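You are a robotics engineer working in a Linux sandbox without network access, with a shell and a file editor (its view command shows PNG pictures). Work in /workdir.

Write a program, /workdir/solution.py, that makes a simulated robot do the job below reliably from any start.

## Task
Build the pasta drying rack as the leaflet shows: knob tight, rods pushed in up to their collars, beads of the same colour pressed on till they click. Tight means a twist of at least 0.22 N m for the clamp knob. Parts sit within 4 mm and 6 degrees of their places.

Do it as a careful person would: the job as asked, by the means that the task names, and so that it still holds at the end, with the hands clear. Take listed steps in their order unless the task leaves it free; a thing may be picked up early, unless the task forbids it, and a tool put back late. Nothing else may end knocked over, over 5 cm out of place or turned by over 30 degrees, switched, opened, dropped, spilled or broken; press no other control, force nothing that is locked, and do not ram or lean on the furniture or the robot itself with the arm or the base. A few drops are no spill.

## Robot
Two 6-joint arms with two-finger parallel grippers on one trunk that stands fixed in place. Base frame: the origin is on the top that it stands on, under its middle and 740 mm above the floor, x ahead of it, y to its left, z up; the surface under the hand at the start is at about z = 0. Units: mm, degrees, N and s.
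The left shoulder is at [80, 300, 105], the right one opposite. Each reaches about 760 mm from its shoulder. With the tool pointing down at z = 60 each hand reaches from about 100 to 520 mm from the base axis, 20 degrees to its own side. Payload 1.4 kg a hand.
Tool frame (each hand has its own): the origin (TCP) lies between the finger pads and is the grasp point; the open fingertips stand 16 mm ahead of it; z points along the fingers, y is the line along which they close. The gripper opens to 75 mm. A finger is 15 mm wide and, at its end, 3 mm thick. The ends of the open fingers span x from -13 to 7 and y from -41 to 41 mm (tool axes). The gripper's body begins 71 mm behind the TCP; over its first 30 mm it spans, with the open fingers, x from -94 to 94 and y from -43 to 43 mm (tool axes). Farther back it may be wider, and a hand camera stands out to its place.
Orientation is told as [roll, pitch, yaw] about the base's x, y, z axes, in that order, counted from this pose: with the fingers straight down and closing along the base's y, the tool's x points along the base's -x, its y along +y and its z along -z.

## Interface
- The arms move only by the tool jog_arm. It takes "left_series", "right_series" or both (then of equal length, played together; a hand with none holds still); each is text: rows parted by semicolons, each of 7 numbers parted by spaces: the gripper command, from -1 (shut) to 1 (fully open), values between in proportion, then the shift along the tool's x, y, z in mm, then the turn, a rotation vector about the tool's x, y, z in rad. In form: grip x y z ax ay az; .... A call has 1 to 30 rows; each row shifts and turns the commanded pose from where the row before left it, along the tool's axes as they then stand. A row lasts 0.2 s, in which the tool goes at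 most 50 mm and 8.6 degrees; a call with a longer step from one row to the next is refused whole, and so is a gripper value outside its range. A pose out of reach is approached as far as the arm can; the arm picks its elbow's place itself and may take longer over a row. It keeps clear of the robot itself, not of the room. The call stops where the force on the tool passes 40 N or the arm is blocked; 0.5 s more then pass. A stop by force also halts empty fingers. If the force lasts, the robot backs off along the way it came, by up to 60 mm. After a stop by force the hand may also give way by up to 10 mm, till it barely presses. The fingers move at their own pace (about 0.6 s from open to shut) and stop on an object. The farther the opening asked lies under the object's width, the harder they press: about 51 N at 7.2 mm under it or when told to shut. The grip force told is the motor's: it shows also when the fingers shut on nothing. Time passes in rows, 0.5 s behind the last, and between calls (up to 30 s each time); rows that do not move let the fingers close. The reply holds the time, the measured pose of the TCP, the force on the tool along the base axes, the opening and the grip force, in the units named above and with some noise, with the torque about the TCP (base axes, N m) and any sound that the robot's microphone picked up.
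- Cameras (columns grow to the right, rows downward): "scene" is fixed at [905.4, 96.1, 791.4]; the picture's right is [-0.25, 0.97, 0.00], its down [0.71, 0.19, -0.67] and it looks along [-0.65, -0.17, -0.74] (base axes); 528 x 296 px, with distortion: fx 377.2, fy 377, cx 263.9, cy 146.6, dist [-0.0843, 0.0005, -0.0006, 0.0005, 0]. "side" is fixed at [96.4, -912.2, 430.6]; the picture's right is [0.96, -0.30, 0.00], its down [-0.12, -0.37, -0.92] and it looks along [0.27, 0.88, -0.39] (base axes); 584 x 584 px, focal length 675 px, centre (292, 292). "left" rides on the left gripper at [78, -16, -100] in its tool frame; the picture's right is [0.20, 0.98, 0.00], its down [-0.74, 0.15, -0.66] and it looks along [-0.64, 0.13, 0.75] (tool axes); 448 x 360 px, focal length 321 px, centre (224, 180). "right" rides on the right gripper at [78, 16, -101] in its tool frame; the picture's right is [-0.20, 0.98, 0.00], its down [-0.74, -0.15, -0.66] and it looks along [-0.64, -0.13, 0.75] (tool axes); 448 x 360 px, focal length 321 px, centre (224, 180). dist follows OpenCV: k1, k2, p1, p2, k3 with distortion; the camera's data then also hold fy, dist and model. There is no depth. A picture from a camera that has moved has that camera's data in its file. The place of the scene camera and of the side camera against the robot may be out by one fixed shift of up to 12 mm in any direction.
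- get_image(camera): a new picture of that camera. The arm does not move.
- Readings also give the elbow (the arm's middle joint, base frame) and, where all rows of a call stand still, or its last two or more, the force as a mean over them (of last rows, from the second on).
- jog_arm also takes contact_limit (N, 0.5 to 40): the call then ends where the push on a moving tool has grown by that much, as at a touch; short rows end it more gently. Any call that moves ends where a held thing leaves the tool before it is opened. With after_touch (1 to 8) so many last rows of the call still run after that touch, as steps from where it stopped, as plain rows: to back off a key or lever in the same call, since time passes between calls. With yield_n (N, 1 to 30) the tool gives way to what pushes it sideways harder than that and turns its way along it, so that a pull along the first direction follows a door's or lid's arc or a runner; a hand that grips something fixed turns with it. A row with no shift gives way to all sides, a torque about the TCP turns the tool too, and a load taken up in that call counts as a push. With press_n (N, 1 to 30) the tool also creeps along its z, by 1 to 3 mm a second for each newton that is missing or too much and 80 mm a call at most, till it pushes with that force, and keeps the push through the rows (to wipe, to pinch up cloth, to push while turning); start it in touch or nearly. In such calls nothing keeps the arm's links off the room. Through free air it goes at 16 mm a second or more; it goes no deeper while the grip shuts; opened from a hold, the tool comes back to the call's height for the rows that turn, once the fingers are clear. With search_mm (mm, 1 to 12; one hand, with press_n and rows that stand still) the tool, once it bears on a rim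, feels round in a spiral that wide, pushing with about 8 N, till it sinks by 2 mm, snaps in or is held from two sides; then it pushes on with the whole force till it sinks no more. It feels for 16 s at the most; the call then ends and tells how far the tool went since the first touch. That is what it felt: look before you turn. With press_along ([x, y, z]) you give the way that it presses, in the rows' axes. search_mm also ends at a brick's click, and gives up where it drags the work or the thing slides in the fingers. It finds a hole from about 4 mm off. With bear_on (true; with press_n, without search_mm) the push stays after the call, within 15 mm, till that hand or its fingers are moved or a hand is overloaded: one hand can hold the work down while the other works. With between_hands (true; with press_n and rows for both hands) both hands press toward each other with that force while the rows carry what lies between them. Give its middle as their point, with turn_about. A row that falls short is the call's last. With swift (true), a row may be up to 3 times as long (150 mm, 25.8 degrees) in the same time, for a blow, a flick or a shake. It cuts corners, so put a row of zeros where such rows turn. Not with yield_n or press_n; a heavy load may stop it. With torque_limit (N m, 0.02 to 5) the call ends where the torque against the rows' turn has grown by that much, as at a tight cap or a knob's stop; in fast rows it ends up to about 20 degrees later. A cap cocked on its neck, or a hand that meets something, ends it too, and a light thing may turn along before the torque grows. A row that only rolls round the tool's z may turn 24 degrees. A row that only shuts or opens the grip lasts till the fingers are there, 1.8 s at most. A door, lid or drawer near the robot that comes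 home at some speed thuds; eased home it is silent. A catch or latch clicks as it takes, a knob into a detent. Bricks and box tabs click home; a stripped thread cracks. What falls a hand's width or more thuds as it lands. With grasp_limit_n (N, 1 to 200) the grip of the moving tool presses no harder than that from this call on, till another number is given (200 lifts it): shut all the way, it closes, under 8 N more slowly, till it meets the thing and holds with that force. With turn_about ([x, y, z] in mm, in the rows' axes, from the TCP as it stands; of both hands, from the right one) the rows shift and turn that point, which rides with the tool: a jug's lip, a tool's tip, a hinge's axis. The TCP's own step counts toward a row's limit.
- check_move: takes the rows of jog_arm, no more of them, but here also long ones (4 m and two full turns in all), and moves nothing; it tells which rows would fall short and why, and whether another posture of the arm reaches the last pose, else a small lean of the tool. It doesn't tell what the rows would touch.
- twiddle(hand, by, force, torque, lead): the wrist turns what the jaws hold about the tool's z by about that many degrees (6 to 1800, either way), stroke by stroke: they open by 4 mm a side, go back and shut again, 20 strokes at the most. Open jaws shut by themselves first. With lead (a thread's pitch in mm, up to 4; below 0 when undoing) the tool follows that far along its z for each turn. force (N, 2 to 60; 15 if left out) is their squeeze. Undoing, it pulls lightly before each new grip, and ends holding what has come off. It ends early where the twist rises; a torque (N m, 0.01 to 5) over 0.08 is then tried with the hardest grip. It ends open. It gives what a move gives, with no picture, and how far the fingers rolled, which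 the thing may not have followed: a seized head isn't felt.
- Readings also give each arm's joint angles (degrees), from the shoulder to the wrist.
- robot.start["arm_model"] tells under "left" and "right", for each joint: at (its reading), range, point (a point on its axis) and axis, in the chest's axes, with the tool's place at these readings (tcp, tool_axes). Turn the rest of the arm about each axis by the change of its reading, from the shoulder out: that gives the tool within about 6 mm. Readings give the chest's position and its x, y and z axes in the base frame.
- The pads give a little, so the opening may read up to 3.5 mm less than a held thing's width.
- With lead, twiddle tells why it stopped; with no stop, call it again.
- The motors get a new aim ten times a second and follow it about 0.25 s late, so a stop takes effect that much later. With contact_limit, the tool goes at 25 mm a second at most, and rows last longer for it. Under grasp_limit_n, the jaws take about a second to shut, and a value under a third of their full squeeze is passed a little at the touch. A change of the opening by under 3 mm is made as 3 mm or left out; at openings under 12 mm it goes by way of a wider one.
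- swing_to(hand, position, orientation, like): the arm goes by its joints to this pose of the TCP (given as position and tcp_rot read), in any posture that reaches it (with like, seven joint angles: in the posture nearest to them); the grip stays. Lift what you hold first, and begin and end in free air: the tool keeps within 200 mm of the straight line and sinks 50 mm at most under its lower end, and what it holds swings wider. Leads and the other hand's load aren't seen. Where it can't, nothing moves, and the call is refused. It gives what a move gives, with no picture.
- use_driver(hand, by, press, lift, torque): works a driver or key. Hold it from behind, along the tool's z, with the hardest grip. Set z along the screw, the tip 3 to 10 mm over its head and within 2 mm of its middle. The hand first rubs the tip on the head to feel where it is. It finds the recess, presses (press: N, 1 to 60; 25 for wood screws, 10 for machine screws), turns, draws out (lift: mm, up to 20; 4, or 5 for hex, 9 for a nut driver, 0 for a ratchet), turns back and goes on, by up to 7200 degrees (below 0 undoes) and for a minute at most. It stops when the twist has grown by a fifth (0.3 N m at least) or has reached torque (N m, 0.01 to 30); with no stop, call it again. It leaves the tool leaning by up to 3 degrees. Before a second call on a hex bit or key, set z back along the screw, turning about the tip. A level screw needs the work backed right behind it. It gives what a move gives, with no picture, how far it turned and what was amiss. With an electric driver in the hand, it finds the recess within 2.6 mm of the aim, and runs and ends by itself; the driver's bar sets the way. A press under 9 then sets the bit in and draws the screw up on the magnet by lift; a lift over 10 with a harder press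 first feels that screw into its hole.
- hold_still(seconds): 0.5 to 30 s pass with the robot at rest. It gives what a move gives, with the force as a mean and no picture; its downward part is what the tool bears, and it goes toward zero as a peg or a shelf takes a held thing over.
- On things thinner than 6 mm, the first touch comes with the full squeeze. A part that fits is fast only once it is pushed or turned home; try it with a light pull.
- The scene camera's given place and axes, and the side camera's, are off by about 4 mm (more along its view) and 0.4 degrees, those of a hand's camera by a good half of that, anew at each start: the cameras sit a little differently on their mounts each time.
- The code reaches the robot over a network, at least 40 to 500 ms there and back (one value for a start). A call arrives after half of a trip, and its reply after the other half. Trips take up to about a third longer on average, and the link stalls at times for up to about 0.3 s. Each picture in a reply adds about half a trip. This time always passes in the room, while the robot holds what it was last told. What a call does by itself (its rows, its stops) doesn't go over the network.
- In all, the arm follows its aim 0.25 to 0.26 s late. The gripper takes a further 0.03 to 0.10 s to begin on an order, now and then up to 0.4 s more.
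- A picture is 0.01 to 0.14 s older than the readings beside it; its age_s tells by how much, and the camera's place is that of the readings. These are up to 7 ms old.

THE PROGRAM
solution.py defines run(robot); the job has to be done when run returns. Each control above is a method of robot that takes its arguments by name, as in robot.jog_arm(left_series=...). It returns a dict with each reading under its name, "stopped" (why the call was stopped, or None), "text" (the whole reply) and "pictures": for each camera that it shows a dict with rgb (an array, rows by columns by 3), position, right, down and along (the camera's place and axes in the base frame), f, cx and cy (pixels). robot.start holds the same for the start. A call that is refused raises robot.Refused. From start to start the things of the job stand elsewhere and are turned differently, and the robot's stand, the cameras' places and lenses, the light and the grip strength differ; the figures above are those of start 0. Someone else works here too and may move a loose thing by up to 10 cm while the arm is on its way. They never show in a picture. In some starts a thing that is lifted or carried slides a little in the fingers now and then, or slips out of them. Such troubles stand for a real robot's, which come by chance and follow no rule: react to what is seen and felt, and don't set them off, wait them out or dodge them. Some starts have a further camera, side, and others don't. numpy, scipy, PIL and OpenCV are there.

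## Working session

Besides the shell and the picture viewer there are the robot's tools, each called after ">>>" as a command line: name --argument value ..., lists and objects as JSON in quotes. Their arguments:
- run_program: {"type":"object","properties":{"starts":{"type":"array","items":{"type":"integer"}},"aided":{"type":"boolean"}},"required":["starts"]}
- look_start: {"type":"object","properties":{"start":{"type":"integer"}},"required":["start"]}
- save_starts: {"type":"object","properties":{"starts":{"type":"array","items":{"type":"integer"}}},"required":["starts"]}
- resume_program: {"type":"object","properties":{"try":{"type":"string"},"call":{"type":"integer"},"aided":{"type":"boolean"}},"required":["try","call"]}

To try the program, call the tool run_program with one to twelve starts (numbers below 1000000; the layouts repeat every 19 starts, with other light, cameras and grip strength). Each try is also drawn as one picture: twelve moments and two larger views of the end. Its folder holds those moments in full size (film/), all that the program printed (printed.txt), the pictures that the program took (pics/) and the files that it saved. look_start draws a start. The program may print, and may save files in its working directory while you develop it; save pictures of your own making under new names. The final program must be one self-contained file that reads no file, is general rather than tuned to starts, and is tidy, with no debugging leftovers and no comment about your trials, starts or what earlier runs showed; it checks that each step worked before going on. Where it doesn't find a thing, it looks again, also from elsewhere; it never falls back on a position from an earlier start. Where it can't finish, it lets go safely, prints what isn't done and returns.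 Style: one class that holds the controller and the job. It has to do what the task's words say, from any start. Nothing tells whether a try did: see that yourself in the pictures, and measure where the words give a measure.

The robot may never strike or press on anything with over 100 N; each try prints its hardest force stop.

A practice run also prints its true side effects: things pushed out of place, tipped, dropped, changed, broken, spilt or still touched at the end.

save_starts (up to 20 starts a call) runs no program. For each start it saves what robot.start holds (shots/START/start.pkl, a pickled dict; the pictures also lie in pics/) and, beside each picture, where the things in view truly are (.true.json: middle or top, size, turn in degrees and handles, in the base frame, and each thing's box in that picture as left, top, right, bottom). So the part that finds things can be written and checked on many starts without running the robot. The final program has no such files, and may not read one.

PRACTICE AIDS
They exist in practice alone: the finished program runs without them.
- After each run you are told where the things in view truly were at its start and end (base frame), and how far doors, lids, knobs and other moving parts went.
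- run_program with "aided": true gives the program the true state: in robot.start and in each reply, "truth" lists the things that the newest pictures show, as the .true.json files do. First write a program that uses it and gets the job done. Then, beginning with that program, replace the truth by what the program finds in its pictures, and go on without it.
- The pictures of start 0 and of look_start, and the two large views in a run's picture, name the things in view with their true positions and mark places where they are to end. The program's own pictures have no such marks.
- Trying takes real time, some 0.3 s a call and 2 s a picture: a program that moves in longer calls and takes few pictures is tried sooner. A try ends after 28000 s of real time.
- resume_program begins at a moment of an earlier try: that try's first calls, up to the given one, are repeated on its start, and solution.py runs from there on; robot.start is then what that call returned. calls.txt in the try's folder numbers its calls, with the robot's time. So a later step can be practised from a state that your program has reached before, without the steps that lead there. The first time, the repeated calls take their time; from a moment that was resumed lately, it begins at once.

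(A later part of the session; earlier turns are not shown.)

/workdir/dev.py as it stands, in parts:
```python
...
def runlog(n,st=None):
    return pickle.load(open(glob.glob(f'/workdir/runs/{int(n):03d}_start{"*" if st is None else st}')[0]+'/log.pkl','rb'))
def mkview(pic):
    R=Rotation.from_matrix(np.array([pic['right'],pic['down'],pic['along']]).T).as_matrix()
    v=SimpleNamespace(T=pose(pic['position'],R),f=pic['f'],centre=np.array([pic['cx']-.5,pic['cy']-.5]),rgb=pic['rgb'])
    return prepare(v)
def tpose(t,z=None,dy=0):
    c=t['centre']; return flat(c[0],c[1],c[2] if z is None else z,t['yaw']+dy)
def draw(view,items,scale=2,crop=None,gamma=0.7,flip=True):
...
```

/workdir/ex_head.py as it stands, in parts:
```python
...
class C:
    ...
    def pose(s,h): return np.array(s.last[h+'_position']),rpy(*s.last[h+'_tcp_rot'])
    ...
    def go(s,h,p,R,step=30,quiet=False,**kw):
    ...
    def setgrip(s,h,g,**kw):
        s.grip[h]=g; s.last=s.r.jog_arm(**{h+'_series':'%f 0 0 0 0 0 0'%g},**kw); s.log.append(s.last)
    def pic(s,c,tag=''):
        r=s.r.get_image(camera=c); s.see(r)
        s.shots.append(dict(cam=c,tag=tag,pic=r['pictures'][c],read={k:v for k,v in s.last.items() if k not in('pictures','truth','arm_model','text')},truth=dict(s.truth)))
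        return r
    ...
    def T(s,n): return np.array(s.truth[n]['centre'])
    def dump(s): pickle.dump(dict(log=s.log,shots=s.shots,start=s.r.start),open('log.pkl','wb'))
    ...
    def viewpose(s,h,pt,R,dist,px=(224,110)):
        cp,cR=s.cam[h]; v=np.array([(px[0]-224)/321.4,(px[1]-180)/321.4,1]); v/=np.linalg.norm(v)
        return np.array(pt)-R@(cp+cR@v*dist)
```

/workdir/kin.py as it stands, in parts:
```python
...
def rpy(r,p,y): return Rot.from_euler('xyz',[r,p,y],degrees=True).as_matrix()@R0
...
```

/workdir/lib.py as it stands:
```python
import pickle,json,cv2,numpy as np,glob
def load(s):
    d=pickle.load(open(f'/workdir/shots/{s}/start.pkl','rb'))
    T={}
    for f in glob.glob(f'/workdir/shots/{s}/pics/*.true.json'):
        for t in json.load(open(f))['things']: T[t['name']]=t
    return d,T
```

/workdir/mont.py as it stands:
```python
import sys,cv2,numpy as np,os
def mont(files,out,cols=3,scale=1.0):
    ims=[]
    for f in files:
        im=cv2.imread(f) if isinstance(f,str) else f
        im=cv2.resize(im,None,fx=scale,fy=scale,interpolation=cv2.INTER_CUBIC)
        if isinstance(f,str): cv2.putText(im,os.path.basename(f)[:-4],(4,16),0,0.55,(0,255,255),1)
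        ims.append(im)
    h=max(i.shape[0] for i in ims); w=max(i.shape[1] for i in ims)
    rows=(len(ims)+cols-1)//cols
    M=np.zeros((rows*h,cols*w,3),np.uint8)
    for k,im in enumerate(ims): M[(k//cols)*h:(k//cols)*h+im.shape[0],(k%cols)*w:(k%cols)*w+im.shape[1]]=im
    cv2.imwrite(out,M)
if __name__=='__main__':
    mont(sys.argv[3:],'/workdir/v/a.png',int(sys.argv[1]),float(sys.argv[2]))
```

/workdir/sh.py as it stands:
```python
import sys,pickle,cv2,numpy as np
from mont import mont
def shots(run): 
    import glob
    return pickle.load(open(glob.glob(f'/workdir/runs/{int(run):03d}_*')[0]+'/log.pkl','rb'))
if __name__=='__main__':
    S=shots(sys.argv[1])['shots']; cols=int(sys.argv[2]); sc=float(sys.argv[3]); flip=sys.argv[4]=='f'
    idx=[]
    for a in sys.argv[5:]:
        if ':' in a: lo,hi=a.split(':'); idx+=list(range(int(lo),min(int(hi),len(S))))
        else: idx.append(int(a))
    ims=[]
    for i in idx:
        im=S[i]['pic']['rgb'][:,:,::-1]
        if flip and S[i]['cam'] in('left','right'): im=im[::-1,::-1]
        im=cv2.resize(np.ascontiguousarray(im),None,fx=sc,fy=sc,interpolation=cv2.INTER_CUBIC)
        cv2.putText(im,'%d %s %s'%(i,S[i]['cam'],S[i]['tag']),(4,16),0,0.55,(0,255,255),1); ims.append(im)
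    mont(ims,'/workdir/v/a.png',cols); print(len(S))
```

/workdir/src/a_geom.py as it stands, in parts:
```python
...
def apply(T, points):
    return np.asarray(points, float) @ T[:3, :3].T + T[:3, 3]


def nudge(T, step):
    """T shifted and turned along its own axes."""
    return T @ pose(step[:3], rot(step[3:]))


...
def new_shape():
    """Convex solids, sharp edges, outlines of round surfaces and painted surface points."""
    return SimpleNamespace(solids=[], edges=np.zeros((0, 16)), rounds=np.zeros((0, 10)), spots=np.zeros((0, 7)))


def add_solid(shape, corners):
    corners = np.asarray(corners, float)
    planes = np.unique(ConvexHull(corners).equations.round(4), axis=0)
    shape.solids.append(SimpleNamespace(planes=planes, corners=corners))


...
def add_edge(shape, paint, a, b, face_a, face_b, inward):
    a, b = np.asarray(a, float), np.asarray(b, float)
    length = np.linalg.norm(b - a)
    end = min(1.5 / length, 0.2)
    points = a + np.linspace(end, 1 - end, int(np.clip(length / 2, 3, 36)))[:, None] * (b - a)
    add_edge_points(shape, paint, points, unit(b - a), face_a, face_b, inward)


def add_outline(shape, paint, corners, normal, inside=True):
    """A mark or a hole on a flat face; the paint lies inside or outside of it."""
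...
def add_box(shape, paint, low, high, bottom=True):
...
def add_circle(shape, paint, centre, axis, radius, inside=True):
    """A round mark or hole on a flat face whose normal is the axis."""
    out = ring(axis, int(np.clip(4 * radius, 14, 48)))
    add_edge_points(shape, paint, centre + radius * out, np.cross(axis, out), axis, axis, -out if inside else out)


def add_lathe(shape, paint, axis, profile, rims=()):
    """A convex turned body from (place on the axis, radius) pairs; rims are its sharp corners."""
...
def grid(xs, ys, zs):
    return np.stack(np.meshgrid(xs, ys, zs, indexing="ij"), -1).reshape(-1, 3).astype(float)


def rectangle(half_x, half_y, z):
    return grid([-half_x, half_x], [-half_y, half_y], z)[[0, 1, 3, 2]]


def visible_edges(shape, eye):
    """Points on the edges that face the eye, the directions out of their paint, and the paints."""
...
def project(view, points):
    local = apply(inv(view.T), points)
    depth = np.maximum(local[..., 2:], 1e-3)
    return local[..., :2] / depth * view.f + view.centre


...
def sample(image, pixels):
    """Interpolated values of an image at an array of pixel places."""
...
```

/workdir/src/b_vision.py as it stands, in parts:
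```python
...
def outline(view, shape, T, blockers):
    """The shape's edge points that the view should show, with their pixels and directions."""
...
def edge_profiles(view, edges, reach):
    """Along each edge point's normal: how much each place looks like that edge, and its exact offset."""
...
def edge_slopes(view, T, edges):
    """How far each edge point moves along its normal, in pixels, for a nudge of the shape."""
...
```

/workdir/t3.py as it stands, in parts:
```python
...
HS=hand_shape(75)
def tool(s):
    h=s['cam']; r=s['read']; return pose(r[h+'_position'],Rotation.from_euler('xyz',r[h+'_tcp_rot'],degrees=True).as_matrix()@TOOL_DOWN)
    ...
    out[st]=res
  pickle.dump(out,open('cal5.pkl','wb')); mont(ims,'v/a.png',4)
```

```bash
cd /workdir
cat > ex3.py <<'E'
def run(robot):
    c=C(robot)
    park={'left':([230,330,250],rpy(0,-30,0)),'right':([230,-330,250],rpy(0,-30,0))}
    for h in park:
        p,R=c.pose(h); c.go(h,p+[-50,0,35],rpy(0,-8,0),quiet=True); c.go(h,*park[h],quiet=True)
    h='left'; c.go(h,[300,0,200],rpy(0,-35,-30),quiet=True)
    out=[]
    def step(d,extra=0,**kw):
        p,R=c.pose(h); v=R.T@np.array(d,float)
        c.last=robot.jog_arm(left_series=';'.join(['1 %f %f %f 0 0 0'%tuple(v)]+['1 0 0 0 0 0 0']*extra),**kw)
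        out.append((d,c.last['time'],c.last['left_position'],c.last['left_tcp_rot'],c.last['left_joint angles'],c.last['left_force'],c.last['stopped']))
    step((0,0,0)); step((0,0,0),5)
    for ax in range(3):
        e=np.eye(3)[ax]
        for sg,n in((1,8),(-1,12),(1,4)):
            for i in range(n): step(tuple(e*sg))
    pickle.dump(out,open('steps.pkl','wb'))
    c.go(h,[330,90,170],rpy(0,-25,0),quiet=True)
    for g in(1,.5,0,-.5,-1): c.setgrip(h,g); c.pic(h,'g%s'%g)
    c.go('right',[380,-170,170],rpy(0,-25,0),quiet=True)
    for g in(1,.5,0,-.5,-1,1): c.setgrip('right',g); c.pic('right','g%s'%g)
    c.setgrip(h,1)
    for pl,Rl in(([330,90,170],rpy(0,-25,0)),([300,60,170],rpy(0,-25,-90)),([300,60,170],rpy(0,-60,-45))):
        c.go(h,pl,Rl,quiet=True)
        p,R=c.pose(h)
        for yaw,pit,d in((80,-35,260),(60,-25,260)):
            Rr=rpy(0,pit,yaw); pr=c.viewpose('right',p-R[:,2]*30,Rr,d,(224,140))
            if c.go('right',pr,Rr,quiet=True): c.pic('right','hand')
    c.dump()
E
cat kin.py ex_head.py ex3.py > solution.py
```

```text
(no output)
```

>>> run_program --starts '[12]' --aided true

```text
start 12: the program ran to its end; ended at 101 s after 117 calls; force stops 0; side effects: none; picture: runs/006_start12/film.png
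truly, at the start (base frame, mm): pasta rack base middle [348.0, -32.0, 15.0], turned -86.0 degrees; pasta rack post middle [475.0, 280.0, 95.0], turned -90.0 degrees; pasta rack beam middle [395.0, 115.0, 29.0], turned -90.0 degrees; clamp disc middle [417.0, 291.0, 22.0], turned 14.0 degrees; red drying rod middle [359.0, -285.0, 29.0], turned 4.0 degrees; yellow drying rod middle [409.0, -281.0, 29.0], turned 4.0 degrees; green drying rod middle [459.0, -278.0, 29.0], turned 4.0 degrees; blue drying rod middle [309.0, -288.0, 29.0], turned 4.0 degrees; clamp knob middle [468.0, 179.0, 31.0], turned 144.0 degrees; red end bead middle [310.0, 205.0, 26.0], turned 160.0 degrees; yellow end bead middle [365.0, 205.0, 26.0], turned 160.0 degrees; green end bead middle [310.0, 280.0, 26.0], turned 160.0 degrees; blue end bead middle [365.0, 280.0, 26.0], turned 160.0 degrees; rod holder middle [383.0, -283.0, 15.0], turned -86.0 degrees; pasta rack parts holder middle [395.0, 195.0, 9.0], turned -90.0 degrees; pasta drying rack leaflet middle [615.0, -40.0, 133.0], turned -90.0 degrees
truly, at the end (base frame, mm): pasta rack base middle [348.0, -32.0, 15.0], turned -86.0 degrees; pasta rack post middle [475.0, 280.0, 95.0], turned -90.0 degrees; pasta rack beam middle [395.0, 115.0, 29.0], turned -90.0 degrees; clamp disc middle [417.0, 291.0, 22.0], turned 14.0 degrees; red drying rod middle [359.0, -285.0, 29.0], turned 4.0 degrees; yellow drying rod middle [409.0, -281.0, 29.0], turned 4.0 degrees; green drying rod middle [459.0, -278.0, 29.0], turned 4.0 degrees; blue drying rod middle [309.0, -288.0, 29.0], turned 4.0 degrees; clamp knob middle [468.0, 179.0, 31.0], turned 144.0 degrees; red end bead middle [310.0, 205.0, 26.0], turned 160.0 degrees; yellow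 end bead middle [365.0, 205.0, 26.0], turned 160.0 degrees; green end bead middle [310.0, 280.0, 26.0], turned 160.0 degrees; blue end bead middle [365.0, 280.0, 26.0], turned 160.0 degrees; pasta rack parts holder middle [395.0, 195.0, 9.0], turned -90.0 degrees; pasta drying rack leaflet middle [615.0, -40.0, 133.0], turned -90.0 degrees; rod holder middle [383.0, -283.0, 15.0], turned -86.0 degrees
UNREACHABLE right [251.73514851   6.32375413 275.25816021] [  0. -25.  60.] 2 3 [57.76002803 17.8898506  47.84143714 89.29643661 89.05743986 -2.02543864]
```

```bash
cd /workdir; python3 -c "
import pickle,numpy as np,cv2
o=pickle.load(open('runs/006_start12/steps.pkl','rb'))
p0=np.array(o[0][2]); c=np.zeros(3)
for k,(d,t,p,r,q,f,s) in enumerate(o):
    c=c+d
    if k<27 or k%2==0: print(np.round(c).astype(int),np.round(np.array(p)-p0,1),np.round(np.array(r)-o[0][3],1),f)
"; python3 sh.py 6 5 0.8 f 0 2 4 5 9 11:16
```

```text
[0 0 0] [0. 0. 0.] [0. 0. 0.] [-1.1, 1.5, -1.7]
[0 0 0] [ 0.  -0.1  0.1] [0. 0. 0.] [-1.0, 1.2, -1.6]
[1 0 0] [ 0.9 -0.2  0.1] [0.1 0.  0. ] [-0.5, 0.7, -0.9]
[2 0 0] [ 1.6 -0.6  0.1] [ 0.1  0.  -0.1] [-1.0, 0.1, -1.3]
[3 0 0] [ 2.9 -0.9  0.1] [ 0.2 -0.1 -0.1] [-1.7, 1.0, -0.5]
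[4 0 0] [ 3.7 -0.6  0.4] [ 0.1 -0.1 -0.1] [-1.0, 0.8, -1.2]
[5 0 0] [ 4.4 -1.2  0.6] [ 0.1 -0.1 -0.1] [-1.7, 0.9, -1.7]
[6 0 0] [ 5.7 -1.6 -0.1] [ 0.1  0.  -0.1] [-2.7, 3.4, -3.1]
[7 0 0] [ 6.7 -1.8 -0.1] [ 0.2  0.  -0.2] [0.2, -0.5, 0.9]
[8 0 0] [ 7.6 -1.2 -0.1] [ 0.2  0.  -0.2] [-0.8, 0.2, -1.1]
[7 0 0] [ 7.4 -1.4  0. ] [ 0.2  0.  -0.2] [-0.8, 1.0, -1.3]
[6 0 0] [ 6.6 -1.7  0.2] [ 0.2  0.  -0.3] [-0.4, 0.2, 0.1]
[5 0 0] [ 6.3 -2.   0.2] [ 0.2  0.  -0.3] [-0.2, 0.1, -0.4]
[4 0 0] [ 5.9 -2.3  0.5] [ 0.1  0.  -0.3] [0.2, -1.3, 0.3]
[3 0 0] [ 5.5 -2.2 -0.8] [ 0.1  0.1 -0.2] [1.4, -3.2, 2.4]
[2 0 0] [ 5. -3. -1.] [ 0.1  0.2 -0.3] [0.1, 1.2, -0.7]
[1 0 0] [ 3.3 -4.1 -0.8] [ 0.   0.1 -0.3] [-0.1, -0.2, 0.8]
[0 0 0] [ 2.9 -4.3 -0.7] [-0.1  0.1 -0.3] [1.2, -0.9, 1.0]
[-1  0  0] [ 1.6 -4.1 -1.1] [ 0.   0.2 -0.3] [1.2, -1.2, 1.4]
[-2  0  0] [ 0.5 -4.5 -1.1] [-0.1  0.2 -0.3] [2.6, -2.5, 1.7]
[-3  0  0] [-0.3 -4.1 -0.6] [-0.1  0.1 -0.3] [0.6, -0.3, 0.9]
[-4  0  0] [-1.6 -4.5 -0.2] [-0.1  0.  -0.3] [1.8, -1.4, 0.6]
[-3  0  0] [-1.2 -3.3 -0.7] [ 0.   0.1 -0.2] [1.5, -3.1, 2.2]
[-2  0  0] [-1.1 -3.3 -1. ] [ 0.   0.2 -0.2] [0.7, -1.2, -0.2]
[-1  0  0] [-0.5 -2.9 -0.8] [ 0.   0.2 -0.2] [0.4, -0.8, 0.3]
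[0 0 0] [-0.1 -2.5 -0.9] [ 0.1  0.2 -0.2] [-0.3, -0.2, -0.3]
[0 1 0] [ 0.5 -1.7 -0.9] [ 0.1  0.2 -0.2] [-1.1, 1.4, -1.4]
[0 3 0] [ 1.1  0.  -0.6] [ 0.2  0.1 -0.2] [1.9, -2.0, 0.9]
[0 5 0] [ 1.3  1.6 -0.3] [ 0.2  0.1 -0.2] [0.6, -1.4, 1.2]
[0 7 0] [ 1.3  4.6 -0.5] [ 0.3  0.2 -0.2] [0.4, 0.7, -0.7]
[0 7 0] [ 1.7  4.7 -0.4] [ 0.3  0.2 -0.2] [-0.7, -1.7, 0.2]
[0 5 0] [ 1.2  3.9 -0.4] [ 0.3  0.2 -0.3] [-0.4, 0.7, -0.3]
[0 3 0] [1.1 2.1 1.3] [ 0.1  0.  -0.3] [-1.8, 4.4, -4.1]
[0 1 0] [ 0.6 -0.6  0.9] [ 0.   0.  -0.3] [-0.7, 2.0, -1.5]
[ 0 -1  0] [ 0.5 -1.6  0.2] [ 0.   0.1 -0.3] [-0.8, 0.7, -1.1]
[ 0 -3  0] [ 1.5 -3.6  1. ] [-0.1  0.  -0.3] [-0.9, 0.6, -1.5]
[ 0 -3  0] [ 1.6 -4.7  1. ] [-0.2  0.  -0.2] [-0.4, 0.5, -0.4]
[ 0 -1  0] [ 1.7 -4.1  1. ] [-0.1  0.  -0.2] [0.7, -0.8, 2.0]
[0 0 1] [ 1.1 -3.   0.4] [-0.1  0.1 -0.2] [1.5, -1.0, 0.2]
[0 0 3] [ 0.3 -3.1  2.3] [ 0.   0.2 -0.3] [-3.1, 3.6, -3.0]
[0 0 5] [ 1.3 -3.   5.7] [-0.2 -0.1 -0.1] [-1.4, 2.6, -2.0]
[0 0 7] [ 0.6 -2.5  8.3] [-0.2 -0.1 -0.2] [-1.1, 2.0, -0.8]
[0 0 7] [ 0.6 -2.5  8.3] [-0.2 -0.1 -0.2] [-0.9, 0.9, -1.3]
[0 0 5] [ 0.9 -1.9  6. ] [-0.1  0.1 -0.2] [0.0, -1.6, 0.7]
[0 0 3] [ 0.7 -2.1  3.6] [ 0.   0.2 -0.2] [0.9, -2.8, 2.3]
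[0 0 1] [ 1.3 -2.   1. ] [ 0.   0.3 -0.2] [-2.1, 1.1, 0.1]
[ 0  0 -1] [ 0.7 -2.5 -2.5] [ 0.1  0.4 -0.3] [0.6, -1.7, 1.4]
[ 0  0 -3] [ 1.1 -2.2 -3. ] [ 0.1  0.3 -0.2] [0.4, -1.6, 0.7]
[ 0  0 -3] [ 0.9 -2.6 -4.3] [ 0.1  0.3 -0.3] [0.9, -1.9, 1.1]
[ 0  0 -1] [ 0.7 -2.3 -3.7] [ 0.1  0.3 -0.3] [0.0, 0.1, -0.4]
16
```

View /workdir/v/a.png

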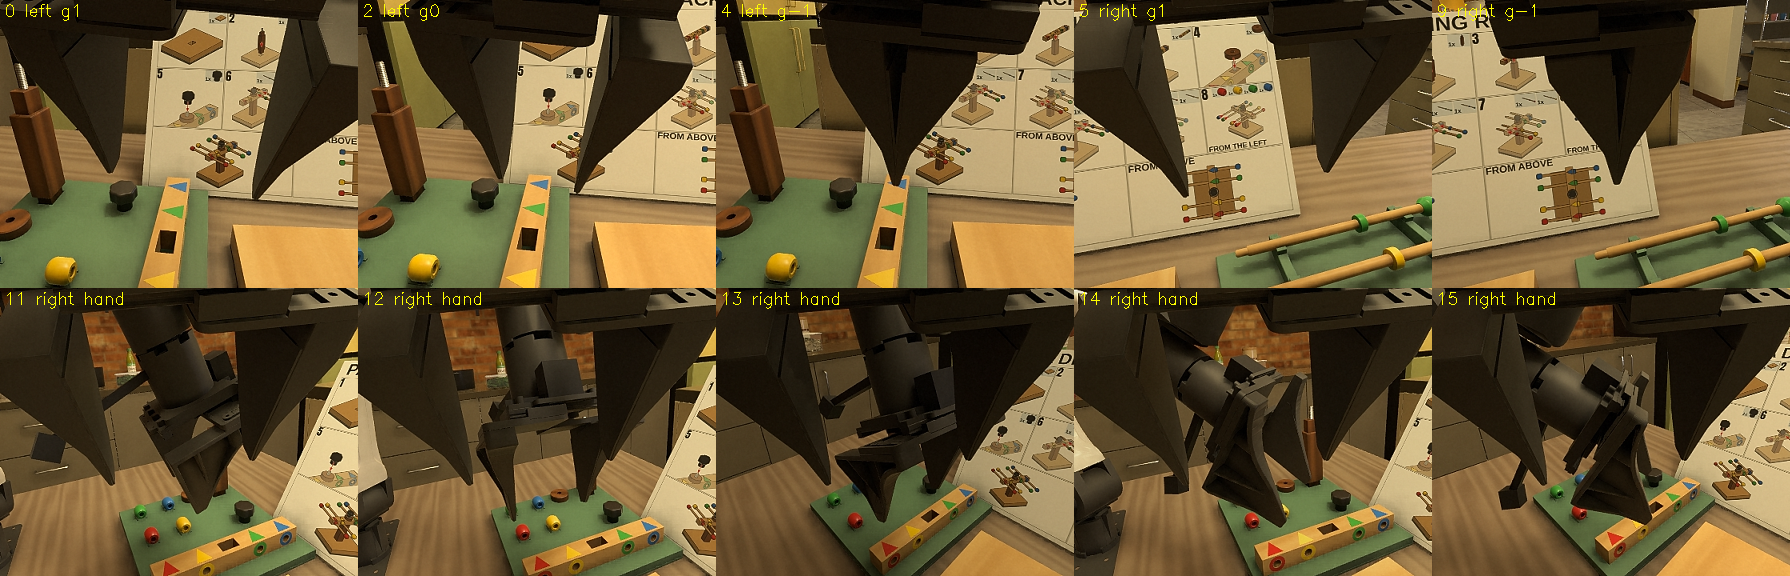

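```bash
cd /workdir; cat > t6.py <<'E'
from t3 import *
from lib import load
ims=[]
xs=np.arange(-100,25,1/4.);zs=np.arange(-75,25,1/4.)
def gridlines(im,x0,z0):
    for x in range(-100,100,10):
        cv2.line(im,(int((x-x0)*4),0),(int((x-x0)*4),999),(0,255,255) if x==0 else (90,90,0),1); cv2.putText(im,str(x),(int((x-x0)*4),10),0,.35,(0,255,255))
    for z in range(-70,25,10):
        cv2.line(im,(0,int((z-z0)*4)),(999,int((z-z0)*4)),(0,255,255) if z==0 else (90,90,0),1); cv2.putText(im,str(z),(0,int((z-z0)*4)),0,.35,(0,255,255))
for mode in('xz','yz'):
 for sg in(1,-1):
  acc=0
  for s in range(19):
    d,T=load(s)
    for h,m in(('left',1),('right',-1)):
        v=mkview(d['pictures'][h]); th=tool(dict(cam=h,read=d))
        if mode=='xz': P=grid(xs,sg*m*37.5,zs).reshape(len(xs),len(zs),3).transpose(1,0,2)
        else: P=grid(6,sg*m*(xs+115),zs).reshape(len(xs),len(zs),3).transpose(1,0,2)
        acc=acc+sample(v.smooth,project(v,apply(th,P)))/38
  im=np.ascontiguousarray((255*np.clip(acc/160,0,1)**.7).astype(np.uint8)[:,:,::-1]); gridlines(im,-100 if mode=='xz' else 15,-75); ims.append(im)
S=runlog(6)['shots']
for i in(11,13):
    v=mkview(S[i]['pic']); r=S[i]['read']; th=tool(dict(cam='left',read=r))
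    ims.append(draw(v,[(HS,th,(0,0,255))],2,(230,200,250,200),.5))
mont(ims,'v/a.png',3)
E
python3 t6.py
```

```text
(no output)
```

View /workdir/v/a.png

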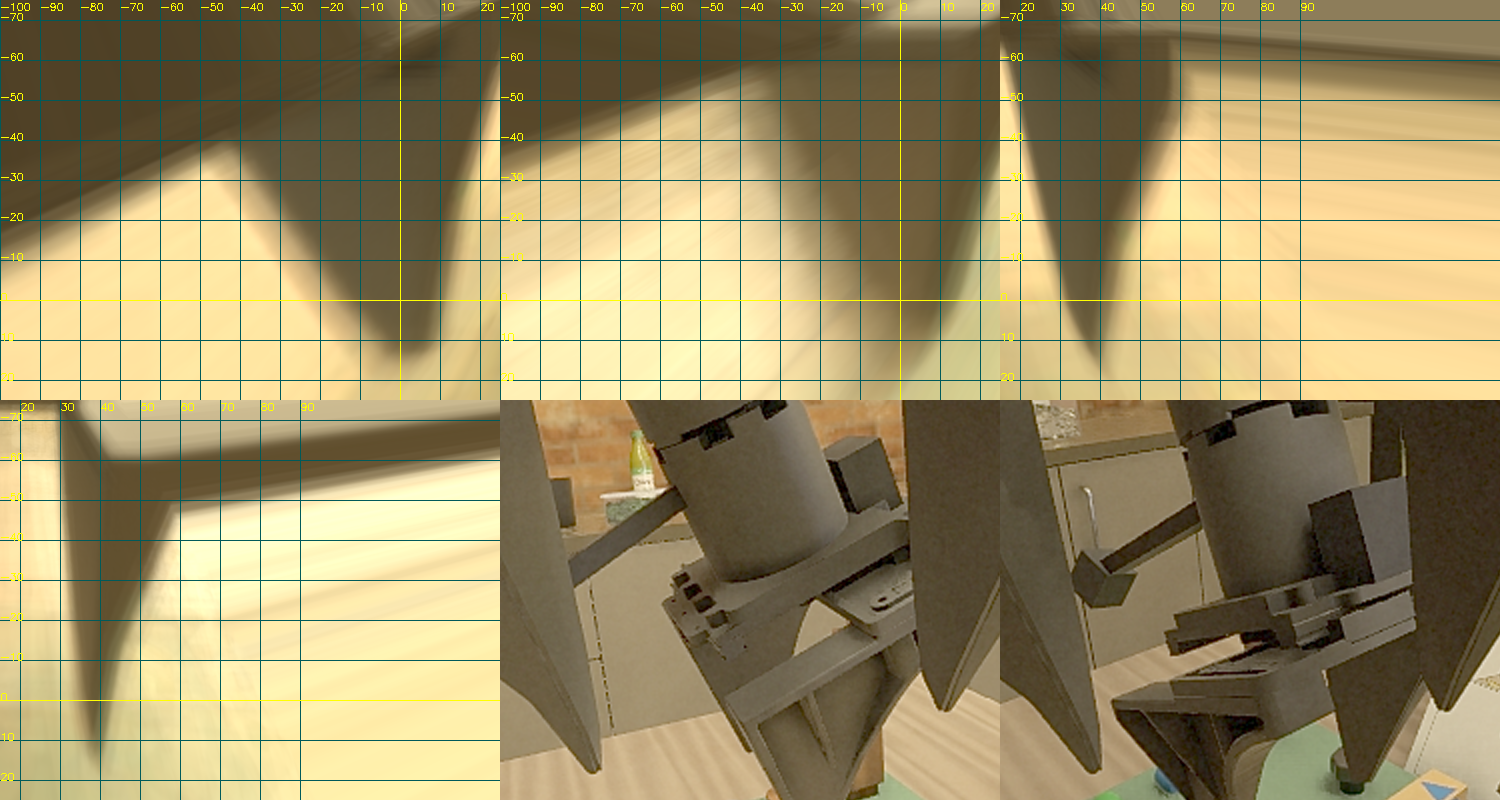

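```bash
cd /workdir; cat > t7.py <<'E'
from t3 import *
from lib import load
S=runlog(4)['shots']; S3=runlog(5,5)['shots']
ims=[]
def c(v,x,y,w,g=.7): 
    ims.append(draw(v,[],450/w,(447-x,359-y,w,w),g)[:450,:450])
V=lambda i:mkview(S[i]['pic'])
c(mkview(load(4)[0]['pictures']['left']),290,150,280)
c(V(9),220,270,170); c(V(12),230,270,130,.5); c(V(13),312,290,110,.5)
c(mkview(S3[5]['pic']),70,235,90,.5); c(mkview(S3[2]['pic']),45,310,95); c(V(14),165,280,80); c(V(15),215,180,130)
c(V(16),200,310,110); c(V(18),265,305,90); c(V(17),285,298,80); c(mkview(S3[25]['pic']),60,220,130)
mont(ims,'v/a.png',4)
E
python3 t7.py
```

```text
(no output)
```

View /workdir/v/a.png

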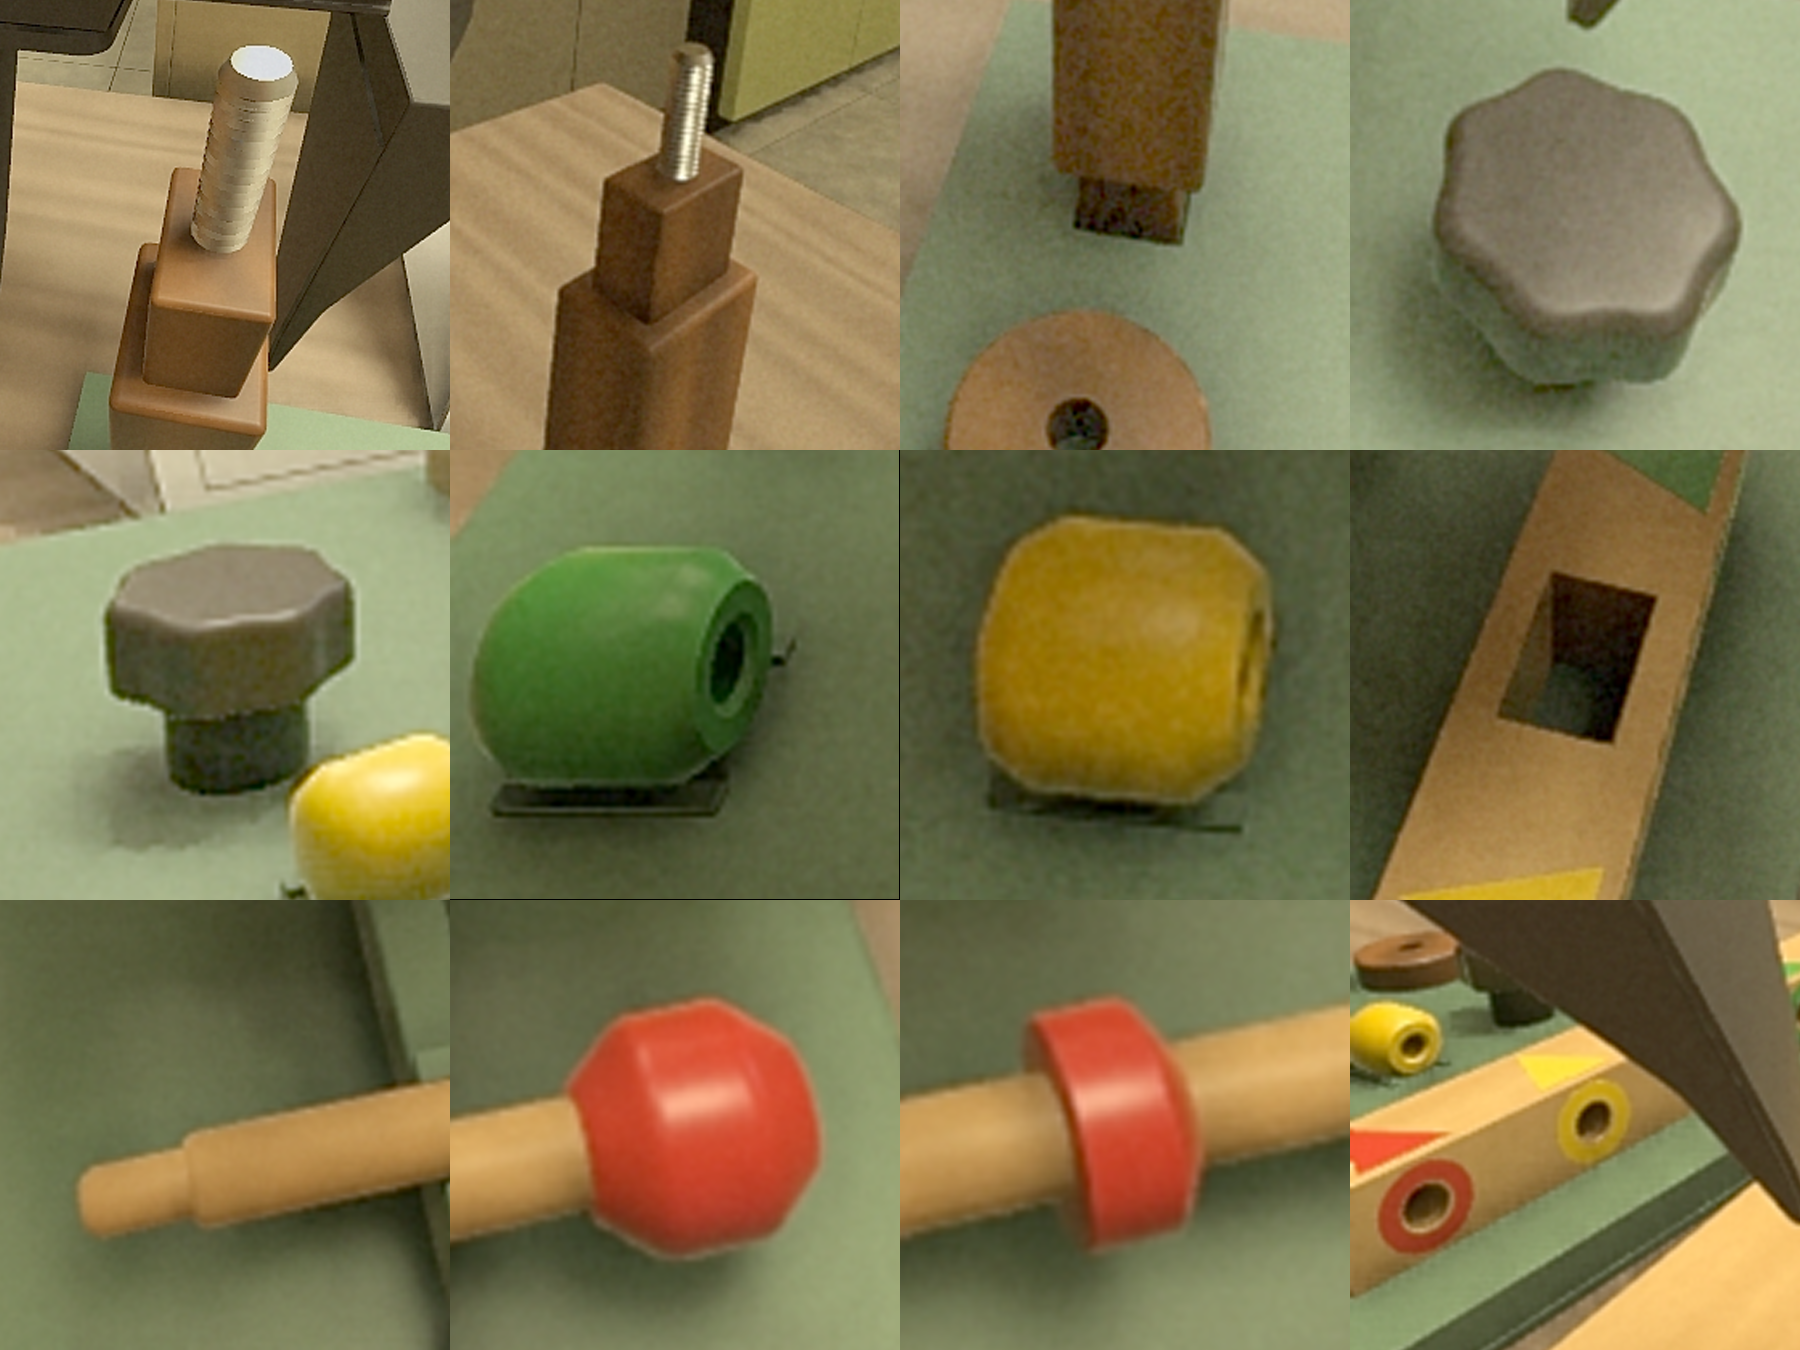

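```bash
cd /workdir; cat > shapes_dev.py <<'E'
D0=dict(base_h=30,base_x=95,base_y=75,hole_x=13.3,hole_y=9.3,pad=3,tray_h=16,tray_x=120,tray_y=120,rh_h=8,rh_x=100,rh_y=140,
 rail0=-75,rail1=75,rail_w=4,rail_h=24,rail_x=95,
 ten_x=13,ten_y=9,ten_h=24,body_x=18,body_y=13,body_h=132,top_x=13,top_y=9,top_h=157,stud_r=4,stud_h=181,
 beam_x=108,beam_y=15,beam_z=13,bh_x=13.3,bh_y=9.3,s1=42,s2=92,bore=5.5,ring=11,tri_w=10,tri_b=-12,tri_t=12,
 disc_r=18,disc_h=12,disc_hole=4.6,knob_r=16.5,knob_h=30,knob_u=17,neck=10,
 rod_r=5.2,tip_r=4,tip_l=11,col_r=9,col_f=-15,col_b=-21,head_r=11,head_a=-98,head_b=-106,head_c=-112,head_e=6,
 bead_r=10,bead_a=-7,bead_b=5,bead_f=7.5,bead_e=6,bead_hole=4.5,
 f_x0=-4.5,f_x1=-42,f_n0=6.5,f_n1=9,f_t0=3,f_t1=7,f_z=16,f_xt=1)
COL=('red','yellow','green','blue')
def build(name,D,gap=75):
    d=SimpleNamespace(**D); s=new_shape()
    if name=='base':
        add_box(s,'wood',(-d.base_x,-d.base_y,d.pad),(d.base_x,d.base_y,d.base_h),False); add_outline(s,'wood',rectangle(d.hole_x,d.hole_y,d.base_h),Z,False)
    elif name=='tray': add_box(s,'tray',(-d.tray_x,-d.tray_y,0),(d.tray_x,d.tray_y,d.tray_h),False)
    elif name=='holder':
        add_box(s,'tray',(-d.rh_x,-d.rh_y,0),(d.rh_x,d.rh_y,d.rh_h),False)
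        for y in(d.rail0,d.rail1): add_box(s,'tray',(-d.rail_x,y-d.rail_w,d.rh_h),(d.rail_x,y+d.rail_w,d.rail_h),False)
    elif name=='post':
        add_box(s,'brown',(-d.ten_x,-d.ten_y,0),(d.ten_x,d.ten_y,d.ten_h)); add_box(s,'brown',(-d.body_x,-d.body_y,d.ten_h),(d.body_x,d.body_y,d.body_h))
        add_box(s,'brown',(-d.top_x,-d.top_y,d.body_h),(d.top_x,d.top_y,d.top_h),False)
        add_lathe(s,'any',Z,[(d.top_h,d.stud_r),(d.stud_h-1.3,d.stud_r),(d.stud_h,d.stud_r-1)],[2])
    elif name=='beam':
        add_box(s,'wood',(-d.beam_x,-d.beam_y,-d.beam_z),(d.beam_x,d.beam_y,d.beam_z)); add_outline(s,'wood',rectangle(d.bh_x,d.bh_y,d.beam_z),Z,False)
        for c,x in zip(COL,(-d.s2,-d.s1,d.s1,d.s2)):
            add_outline(s,c,[(x-d.tri_w,d.tri_b,d.beam_z),(x+d.tri_w,d.tri_b,d.beam_z),(x,d.tri_t,d.beam_z)],Z)
            add_circle(s,c,np.array([x,-d.beam_y,0]),-Y,d.ring); add_circle(s,'any',np.array([x,-d.beam_y,0]),-Y,d.bore); add_circle(s,'wood',np.array([x,d.beam_y,0]),Y,d.bore,False)
    elif name=='disc':
        add_lathe(s,'brown',Z,[(0,d.disc_r),(d.disc_h,d.disc_r)],[0,1]); add_circle(s,'brown',Z*d.disc_h,Z,d.disc_hole,False)
    elif name=='knob':
        add_lathe(s,'dark',Z,[(0,d.neck),(d.knob_u,d.neck)],[0]); add_lathe(s,'dark',Z,[(d.knob_u,d.knob_r),(d.knob_h,d.knob_r)],[0,1])
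    elif name.endswith('rod'):
        c=name.split()[0]
        add_lathe(s,'wood',Y,[(120-d.tip_l,d.tip_r),(119,d.tip_r),(120,d.tip_r-1)],[2]); add_lathe(s,'wood',Y,[(d.col_f,d.rod_r),(120-d.tip_l,d.rod_r)],[1])
        add_lathe(s,'wood',Y,[(d.head_a,d.rod_r),(d.col_b-2,d.rod_r)])
        add_lathe(s,c,Y,[(d.col_b-2,d.rod_r),(d.col_b,d.col_r),(d.col_f,d.col_r)],[1,2])
        add_lathe(s,c,Y,[(-120,d.head_e*.6),(-118,d.head_e+1.5),(d.head_c,d.head_r),(d.head_b,d.head_r),(d.head_a-2,d.head_e+1.5),(d.head_a,d.rod_r)],[0,1,2,3,4])
    elif name.endswith('bead'):
        c=name.split()[0]
        add_lathe(s,c,Y,[(-11,d.bead_f),(d.bead_a,d.bead_r),(d.bead_b,d.bead_r),(11,d.bead_e)],[0,1,2,3]); add_circle(s,c,-11*Y,-Y,d.bead_hole,False)
    elif name=='fingers':
        for g in(1,-1):
            y=g*gap/2
            add_edge(s,'any',(d.f_x0,y,14),(d.f_x1,y,-35),(0,-g,0),(0,-g,0),X)
            add_edge(s,'any',(d.f_n0,y+g*d.f_t0,14),(d.f_n1,y+g*d.f_t1,-15),X,X,-g*Y)
    return s
NAMES={'pasta rack base':('base',90,0),'pasta rack parts holder':('tray',90,0),'rod holder':('holder',90,0),'pasta rack post':('post',90,4),'pasta rack beam':('beam',90,29),'clamp disc':('disc',0,16),'clamp knob':('knob',0,16)}
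for c in COL: NAMES[c+' drying rod']=(c+' rod',0,29); NAMES[c+' end bead']=(c+' bead',-160,26)
def truth_poses(t): return {NAMES[n][0]:tpose(v,NAMES[n][2],NAMES[n][1]) for n,v in t.items() if n in NAMES}
def hand_shape(gap):
    sh=new_shape()
    for s in(1,-1):
        for rows in (((16,-3,6,2.5),(-15,-27,8.5,7)),((-15,-27,8.5,7),(-47,-55,11,22)),((-47,-94,11,22),(-62,-94,11,22))):
            add_solid(sh,np.vstack([grid([x0,x1],[s*gap/2,s*(gap/2+t)],z) for z,x0,x1,t in rows]))
    add_solid(sh,grid([-90,8],[-45,45],[-85,-55]))
    return sh
E
cat > t8.py <<'E'
from t3 import *
exec(open('shapes_dev.py').read())
np.set_printoptions(linewidth=200,suppress=True,precision=2)
HS=hand_shape(75)
D=dict(D0); D.update(json.load(open('dims.json')) if glob.glob('dims.json') else {})
cal=pickle.load(open('cal5.pkl','rb'))
views=[];obj={}
for st in(5,7,11):
    S=runlog(5,st)['shots']
    for n,T in truth_poses(S[-1]['truth'] if st!=7 else S[30]['truth']).items(): obj[st,n]=T
    for r in cal[st]:
        s=S[r['i']]
        if r['match']<0.55 or (st==7 and r['i']>=31): continue
        v=mkview(s['pic']); v.mount=inv(tool(s))@v.T; v.T=r['C']; v.st=st; views.append(v)
keys=[k for k in D if not k.startswith('f_') and k not in('base_x','base_y','base_h','pad')]; ok_=list(obj)
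for it in range(int(sys.argv[1])):
    names=set(n for _,n in obj); sh={n:build(n,D) for n in names}
    dsh={n:{} for n in names}
    for k in keys:
        D2=dict(D); D2[k]+=0.003
        for n in names:
            b=build(n,D2)
            if b.edges.shape!=sh[n].edges.shape or b.rounds.shape!=sh[n].rounds.shape:
                D3=dict(D); D3[k]-=0.003; b=build(n,D3); sg=-1
                if b.edges.shape!=sh[n].edges.shape or b.rounds.shape!=sh[n].rounds.shape: continue
            else: sg=1
            if np.abs(b.edges-sh[n].edges).sum()+np.abs(b.rounds-sh[n].rounds).sum()>0: dsh[n][k]=(b,sg)
    nk=len(keys);no=len(obj); N=nk+6*no+6*len(views); A=np.zeros((N,N)); bb=np.zeros(N); stats={}
    for vi,v in enumerate(views):
        for n in names:
            T=obj[v.st,n]
            if np.linalg.norm(T[:3,3]-v.T[:3,3])>(420 if n not in('tray','holder','base') else 700): continue
            bl=[(HS,v.T@inv(v.mount),2.5)]+[(sh[m],obj[v.st,m],0.3 if m not in('tray','holder') else -.3) for m in names if m!=n]
            e=outline(v,sh[n],T,bl)
            if len(e.points)<10: continue
            R=6 if it<2 else 3
            w,pl=edge_profiles(v,e,R); b=(w/(1+(pl/(R/2))**2)).argmax(1); ar=np.arange(len(b)); m=pl[ar,b]; wt=w[ar,b]/(1+(m/(2 if it<2 else .8))**2)**2
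            stats.setdefault(n.split()[-1],[]).append((w*np.exp(-(pl/1.3)**2)).max(1))
            Jo=edge_slopes(v,T,e); rel=inv(T)@v.T; Ad=np.zeros((6,6)); Ad[:3,:3]=Ad[3:,3:]=rel[:3,:3]; Ad[:3,3:]=np.cross(rel[:3,3],rel[:3,:3].T).T
            cols=list(range(nk+6*ok_.index((v.st,n)),nk+6*ok_.index((v.st,n))+6))+list(range(nk+6*no+6*vi,nk+6*no+6*vi+6)); J=[Jo,-Jo@Ad]
            eye=apply(inv(T),v.T[:3,3]); P0=visible_edges(sh[n],eye)[0]
            from scipy.spatial import cKDTree
            for k,(b2,sg) in dsh[n].items():
                P1=visible_edges(b2,eye)[0]
                if len(P1)!=len(P0): continue
                idx=cKDTree(P0).query(e.points)[1]
                J.append((((P1-P0)[idx]/0.003*sg)*Jo[:,:3]).sum(1,keepdims=True)); cols.append(keys.index(k))
            J=np.hstack(J); A[np.ix_(cols,cols)]+=J.T@(J*wt[:,None]); bb[cols]+=J.T@(wt*m)
    pr=np.r_[np.full(nk,1.),np.concatenate([[1,1,1e4 if not n.endswith('rod') else 1,1e9 if not n.endswith('rod') else 1e4,1e9,1e3 if n not in('disc','knob') else 1e9] for _,n in ok_]),np.tile([1,1,1,1e4,1e4,1e4],len(views))]
    for i,(st,n) in enumerate(ok_):
        if n in('beam','disc','knob') or n.endswith('bead'): pr[nk+6*i+2]=1
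        if n in('base','tray','holder','post'): pr[nk+6*i+2]=1e9
    x=np.linalg.solve(A+np.diag(pr),bb)
    for i,k in enumerate(keys): D[k]+=float(np.clip(x[i],-2,2))
    for i,k in enumerate(ok_): obj[k]=nudge(obj[k],x[nk+6*i:][:6])
    for i,v in enumerate(views): v.T=nudge(v.T,x[nk+6*no+6*i:][:6])
print({k:round(np.concatenate(s).mean(),2) for k,s in stats.items()})
print({k:round(D[k],1) for k in keys}); json.dump(D,open('dims.json','w'))
for n in sorted(names): print(n,[ (inv(obj[st,'holder' if 'rod' in n else 'tray'])@obj[st,n])[:3,3].round(1).tolist() for st in(5,7,11)])
pickle.dump((views,obj),open('ba.pkl','wb'))
ims=[]
for vi in(2,5,26,29,45,52):
    v=views[vi]; ims.append(draw(v,[(build(n,D),obj[v.st,n],(255,0,0) if 'rod' not in n else (255,0,255)) for n in names],1.4))
mont(ims,'v/a.png',3)
E
time python3 t8.py 7
```

```text
{'tray': np.float64(0.74), 'base': np.float64(0.89), 'holder': np.float64(0.59), 'rod': np.float64(0.59), 'beam': np.float64(0.68), 'bead': np.float64(0.57), 'disc': np.float64(0.56), 'knob': np.float64(0.42), 'post': np.float64(0.33)}
{'hole_x': 14.1, 'hole_y': 9.1, 'tray_h': 15.2, 'tray_x': 120.2, 'tray_y': 120.0, 'rh_h': 7.0, 'rh_x': 99.4, 'rh_y': 139.1, 'rail0': -74.9, 'rail1': 74.7, 'rail_w': 4.8, 'rail_h': 23.2, 'rail_x': 94.6, 'ten_x': 12.6, 'ten_y': 9.5, 'ten_h': 22.8, 'body_x': 17.1, 'body_y': 12.7, 'body_h': 131.7, 'top_x': 12.4, 'top_y': 7.9, 'top_h': 155.0, 'stud_r': 3.0, 'stud_h': 181.7, 'beam_x': 108.0, 'beam_y': 14.9, 'beam_z': 12.9, 'bh_x': 13.2, 'bh_y': 8.2, 's1': 41.9, 's2': 88.1, 'bore': 4.9, 'ring': 11.1, 'tri_w': 10.9, 'tri_b': -11.9, 'tri_t': 12.3, 'disc_r': 18.4, 'disc_h': 12.2, 'disc_hole': 4.0, 'knob_r': 15.2, 'knob_h': 29.4, 'knob_u': 15.7, 'neck': 9.7, 'rod_r': 5.0, 'tip_r': 3.7, 'tip_l': 12.4, 'col_r': 9.2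, 'col_f': -14.6, 'col_b': -22.7, 'head_r': 10.8, 'head_a': -95.5, 'head_b': -103.6, 'head_c': -112.7, 'head_e': 5.1, 'bead_r': 10.5, 'bead_a': -7.6, 'bead_b': 7.4, 'bead_f': 7.4, 'bead_e': 6.3, 'bead_hole': 4.5}
base [[-18.4, -228.8, 0.0], [-21.7, -225.1, 0.0], [0.1, -238.7, 0.0]]
beam [[-0.2, -80.3, 28.6], [-0.3, -80.2, 28.7], [-0.2, -80.2, 28.7]]
blue bead [[-30.0, 84.8, 25.9], [-30.4, 84.9, 26.4], [-30.0, 84.8, 26.2]]
blue rod [[-74.5, -0.4, 29.0], [-74.4, -0.6, 29.1], [-74.5, -0.7, 28.9]]
disc [[25.2, 84.6, 14.9], [24.7, 84.8, 15.2], [24.9, 84.8, 15.1]]
green bead [[-85.2, 84.8, 25.6], [-85.8, 84.9, 26.2], [-85.3, 84.9, 25.8]]
green rod [[75.8, -0.5, 28.8], [75.9, -0.7, 28.7], [75.6, -0.6, 28.9]]
holder [[11.4, -475.3, 0.0], [3.7, -551.7, 0.0], [25.6, -535.9, 0.0]]
knob [[16.3, 11.5, 15.2], [66.6, -9.3, 15.6], [18.0, -5.3, 15.4]]
post [[79.9, 85.1, 4.0], [79.9, 85.0, 4.0], [80.1, 84.8, 4.0]]
red bead [[-85.1, 9.5, 26.0], [-85.4, 9.9, 26.3], [-85.1, 9.7, 26.1]]
red rod [[-24.5, -0.5, 28.9], [-24.2, -0.5, 29.0], [-24.5, -0.7, 28.9]]
tray [[0.0, 0.0, 0.0], [0.0, 0.0, 0.0], [0.0, 0.0, 0.0]]
yellow bead [[-29.9, 9.5, 25.9], [-30.4, 9.8, 26.5], [-29.9, 9.6, 26.2]]
yellow rod [[25.7, -0.5, 28.9], [25.4, -0.8, 29.2], [25.4, -0.7, 28.9]]
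real	2m2.116s
user	1m46.057s
sys	0m4.931s
```

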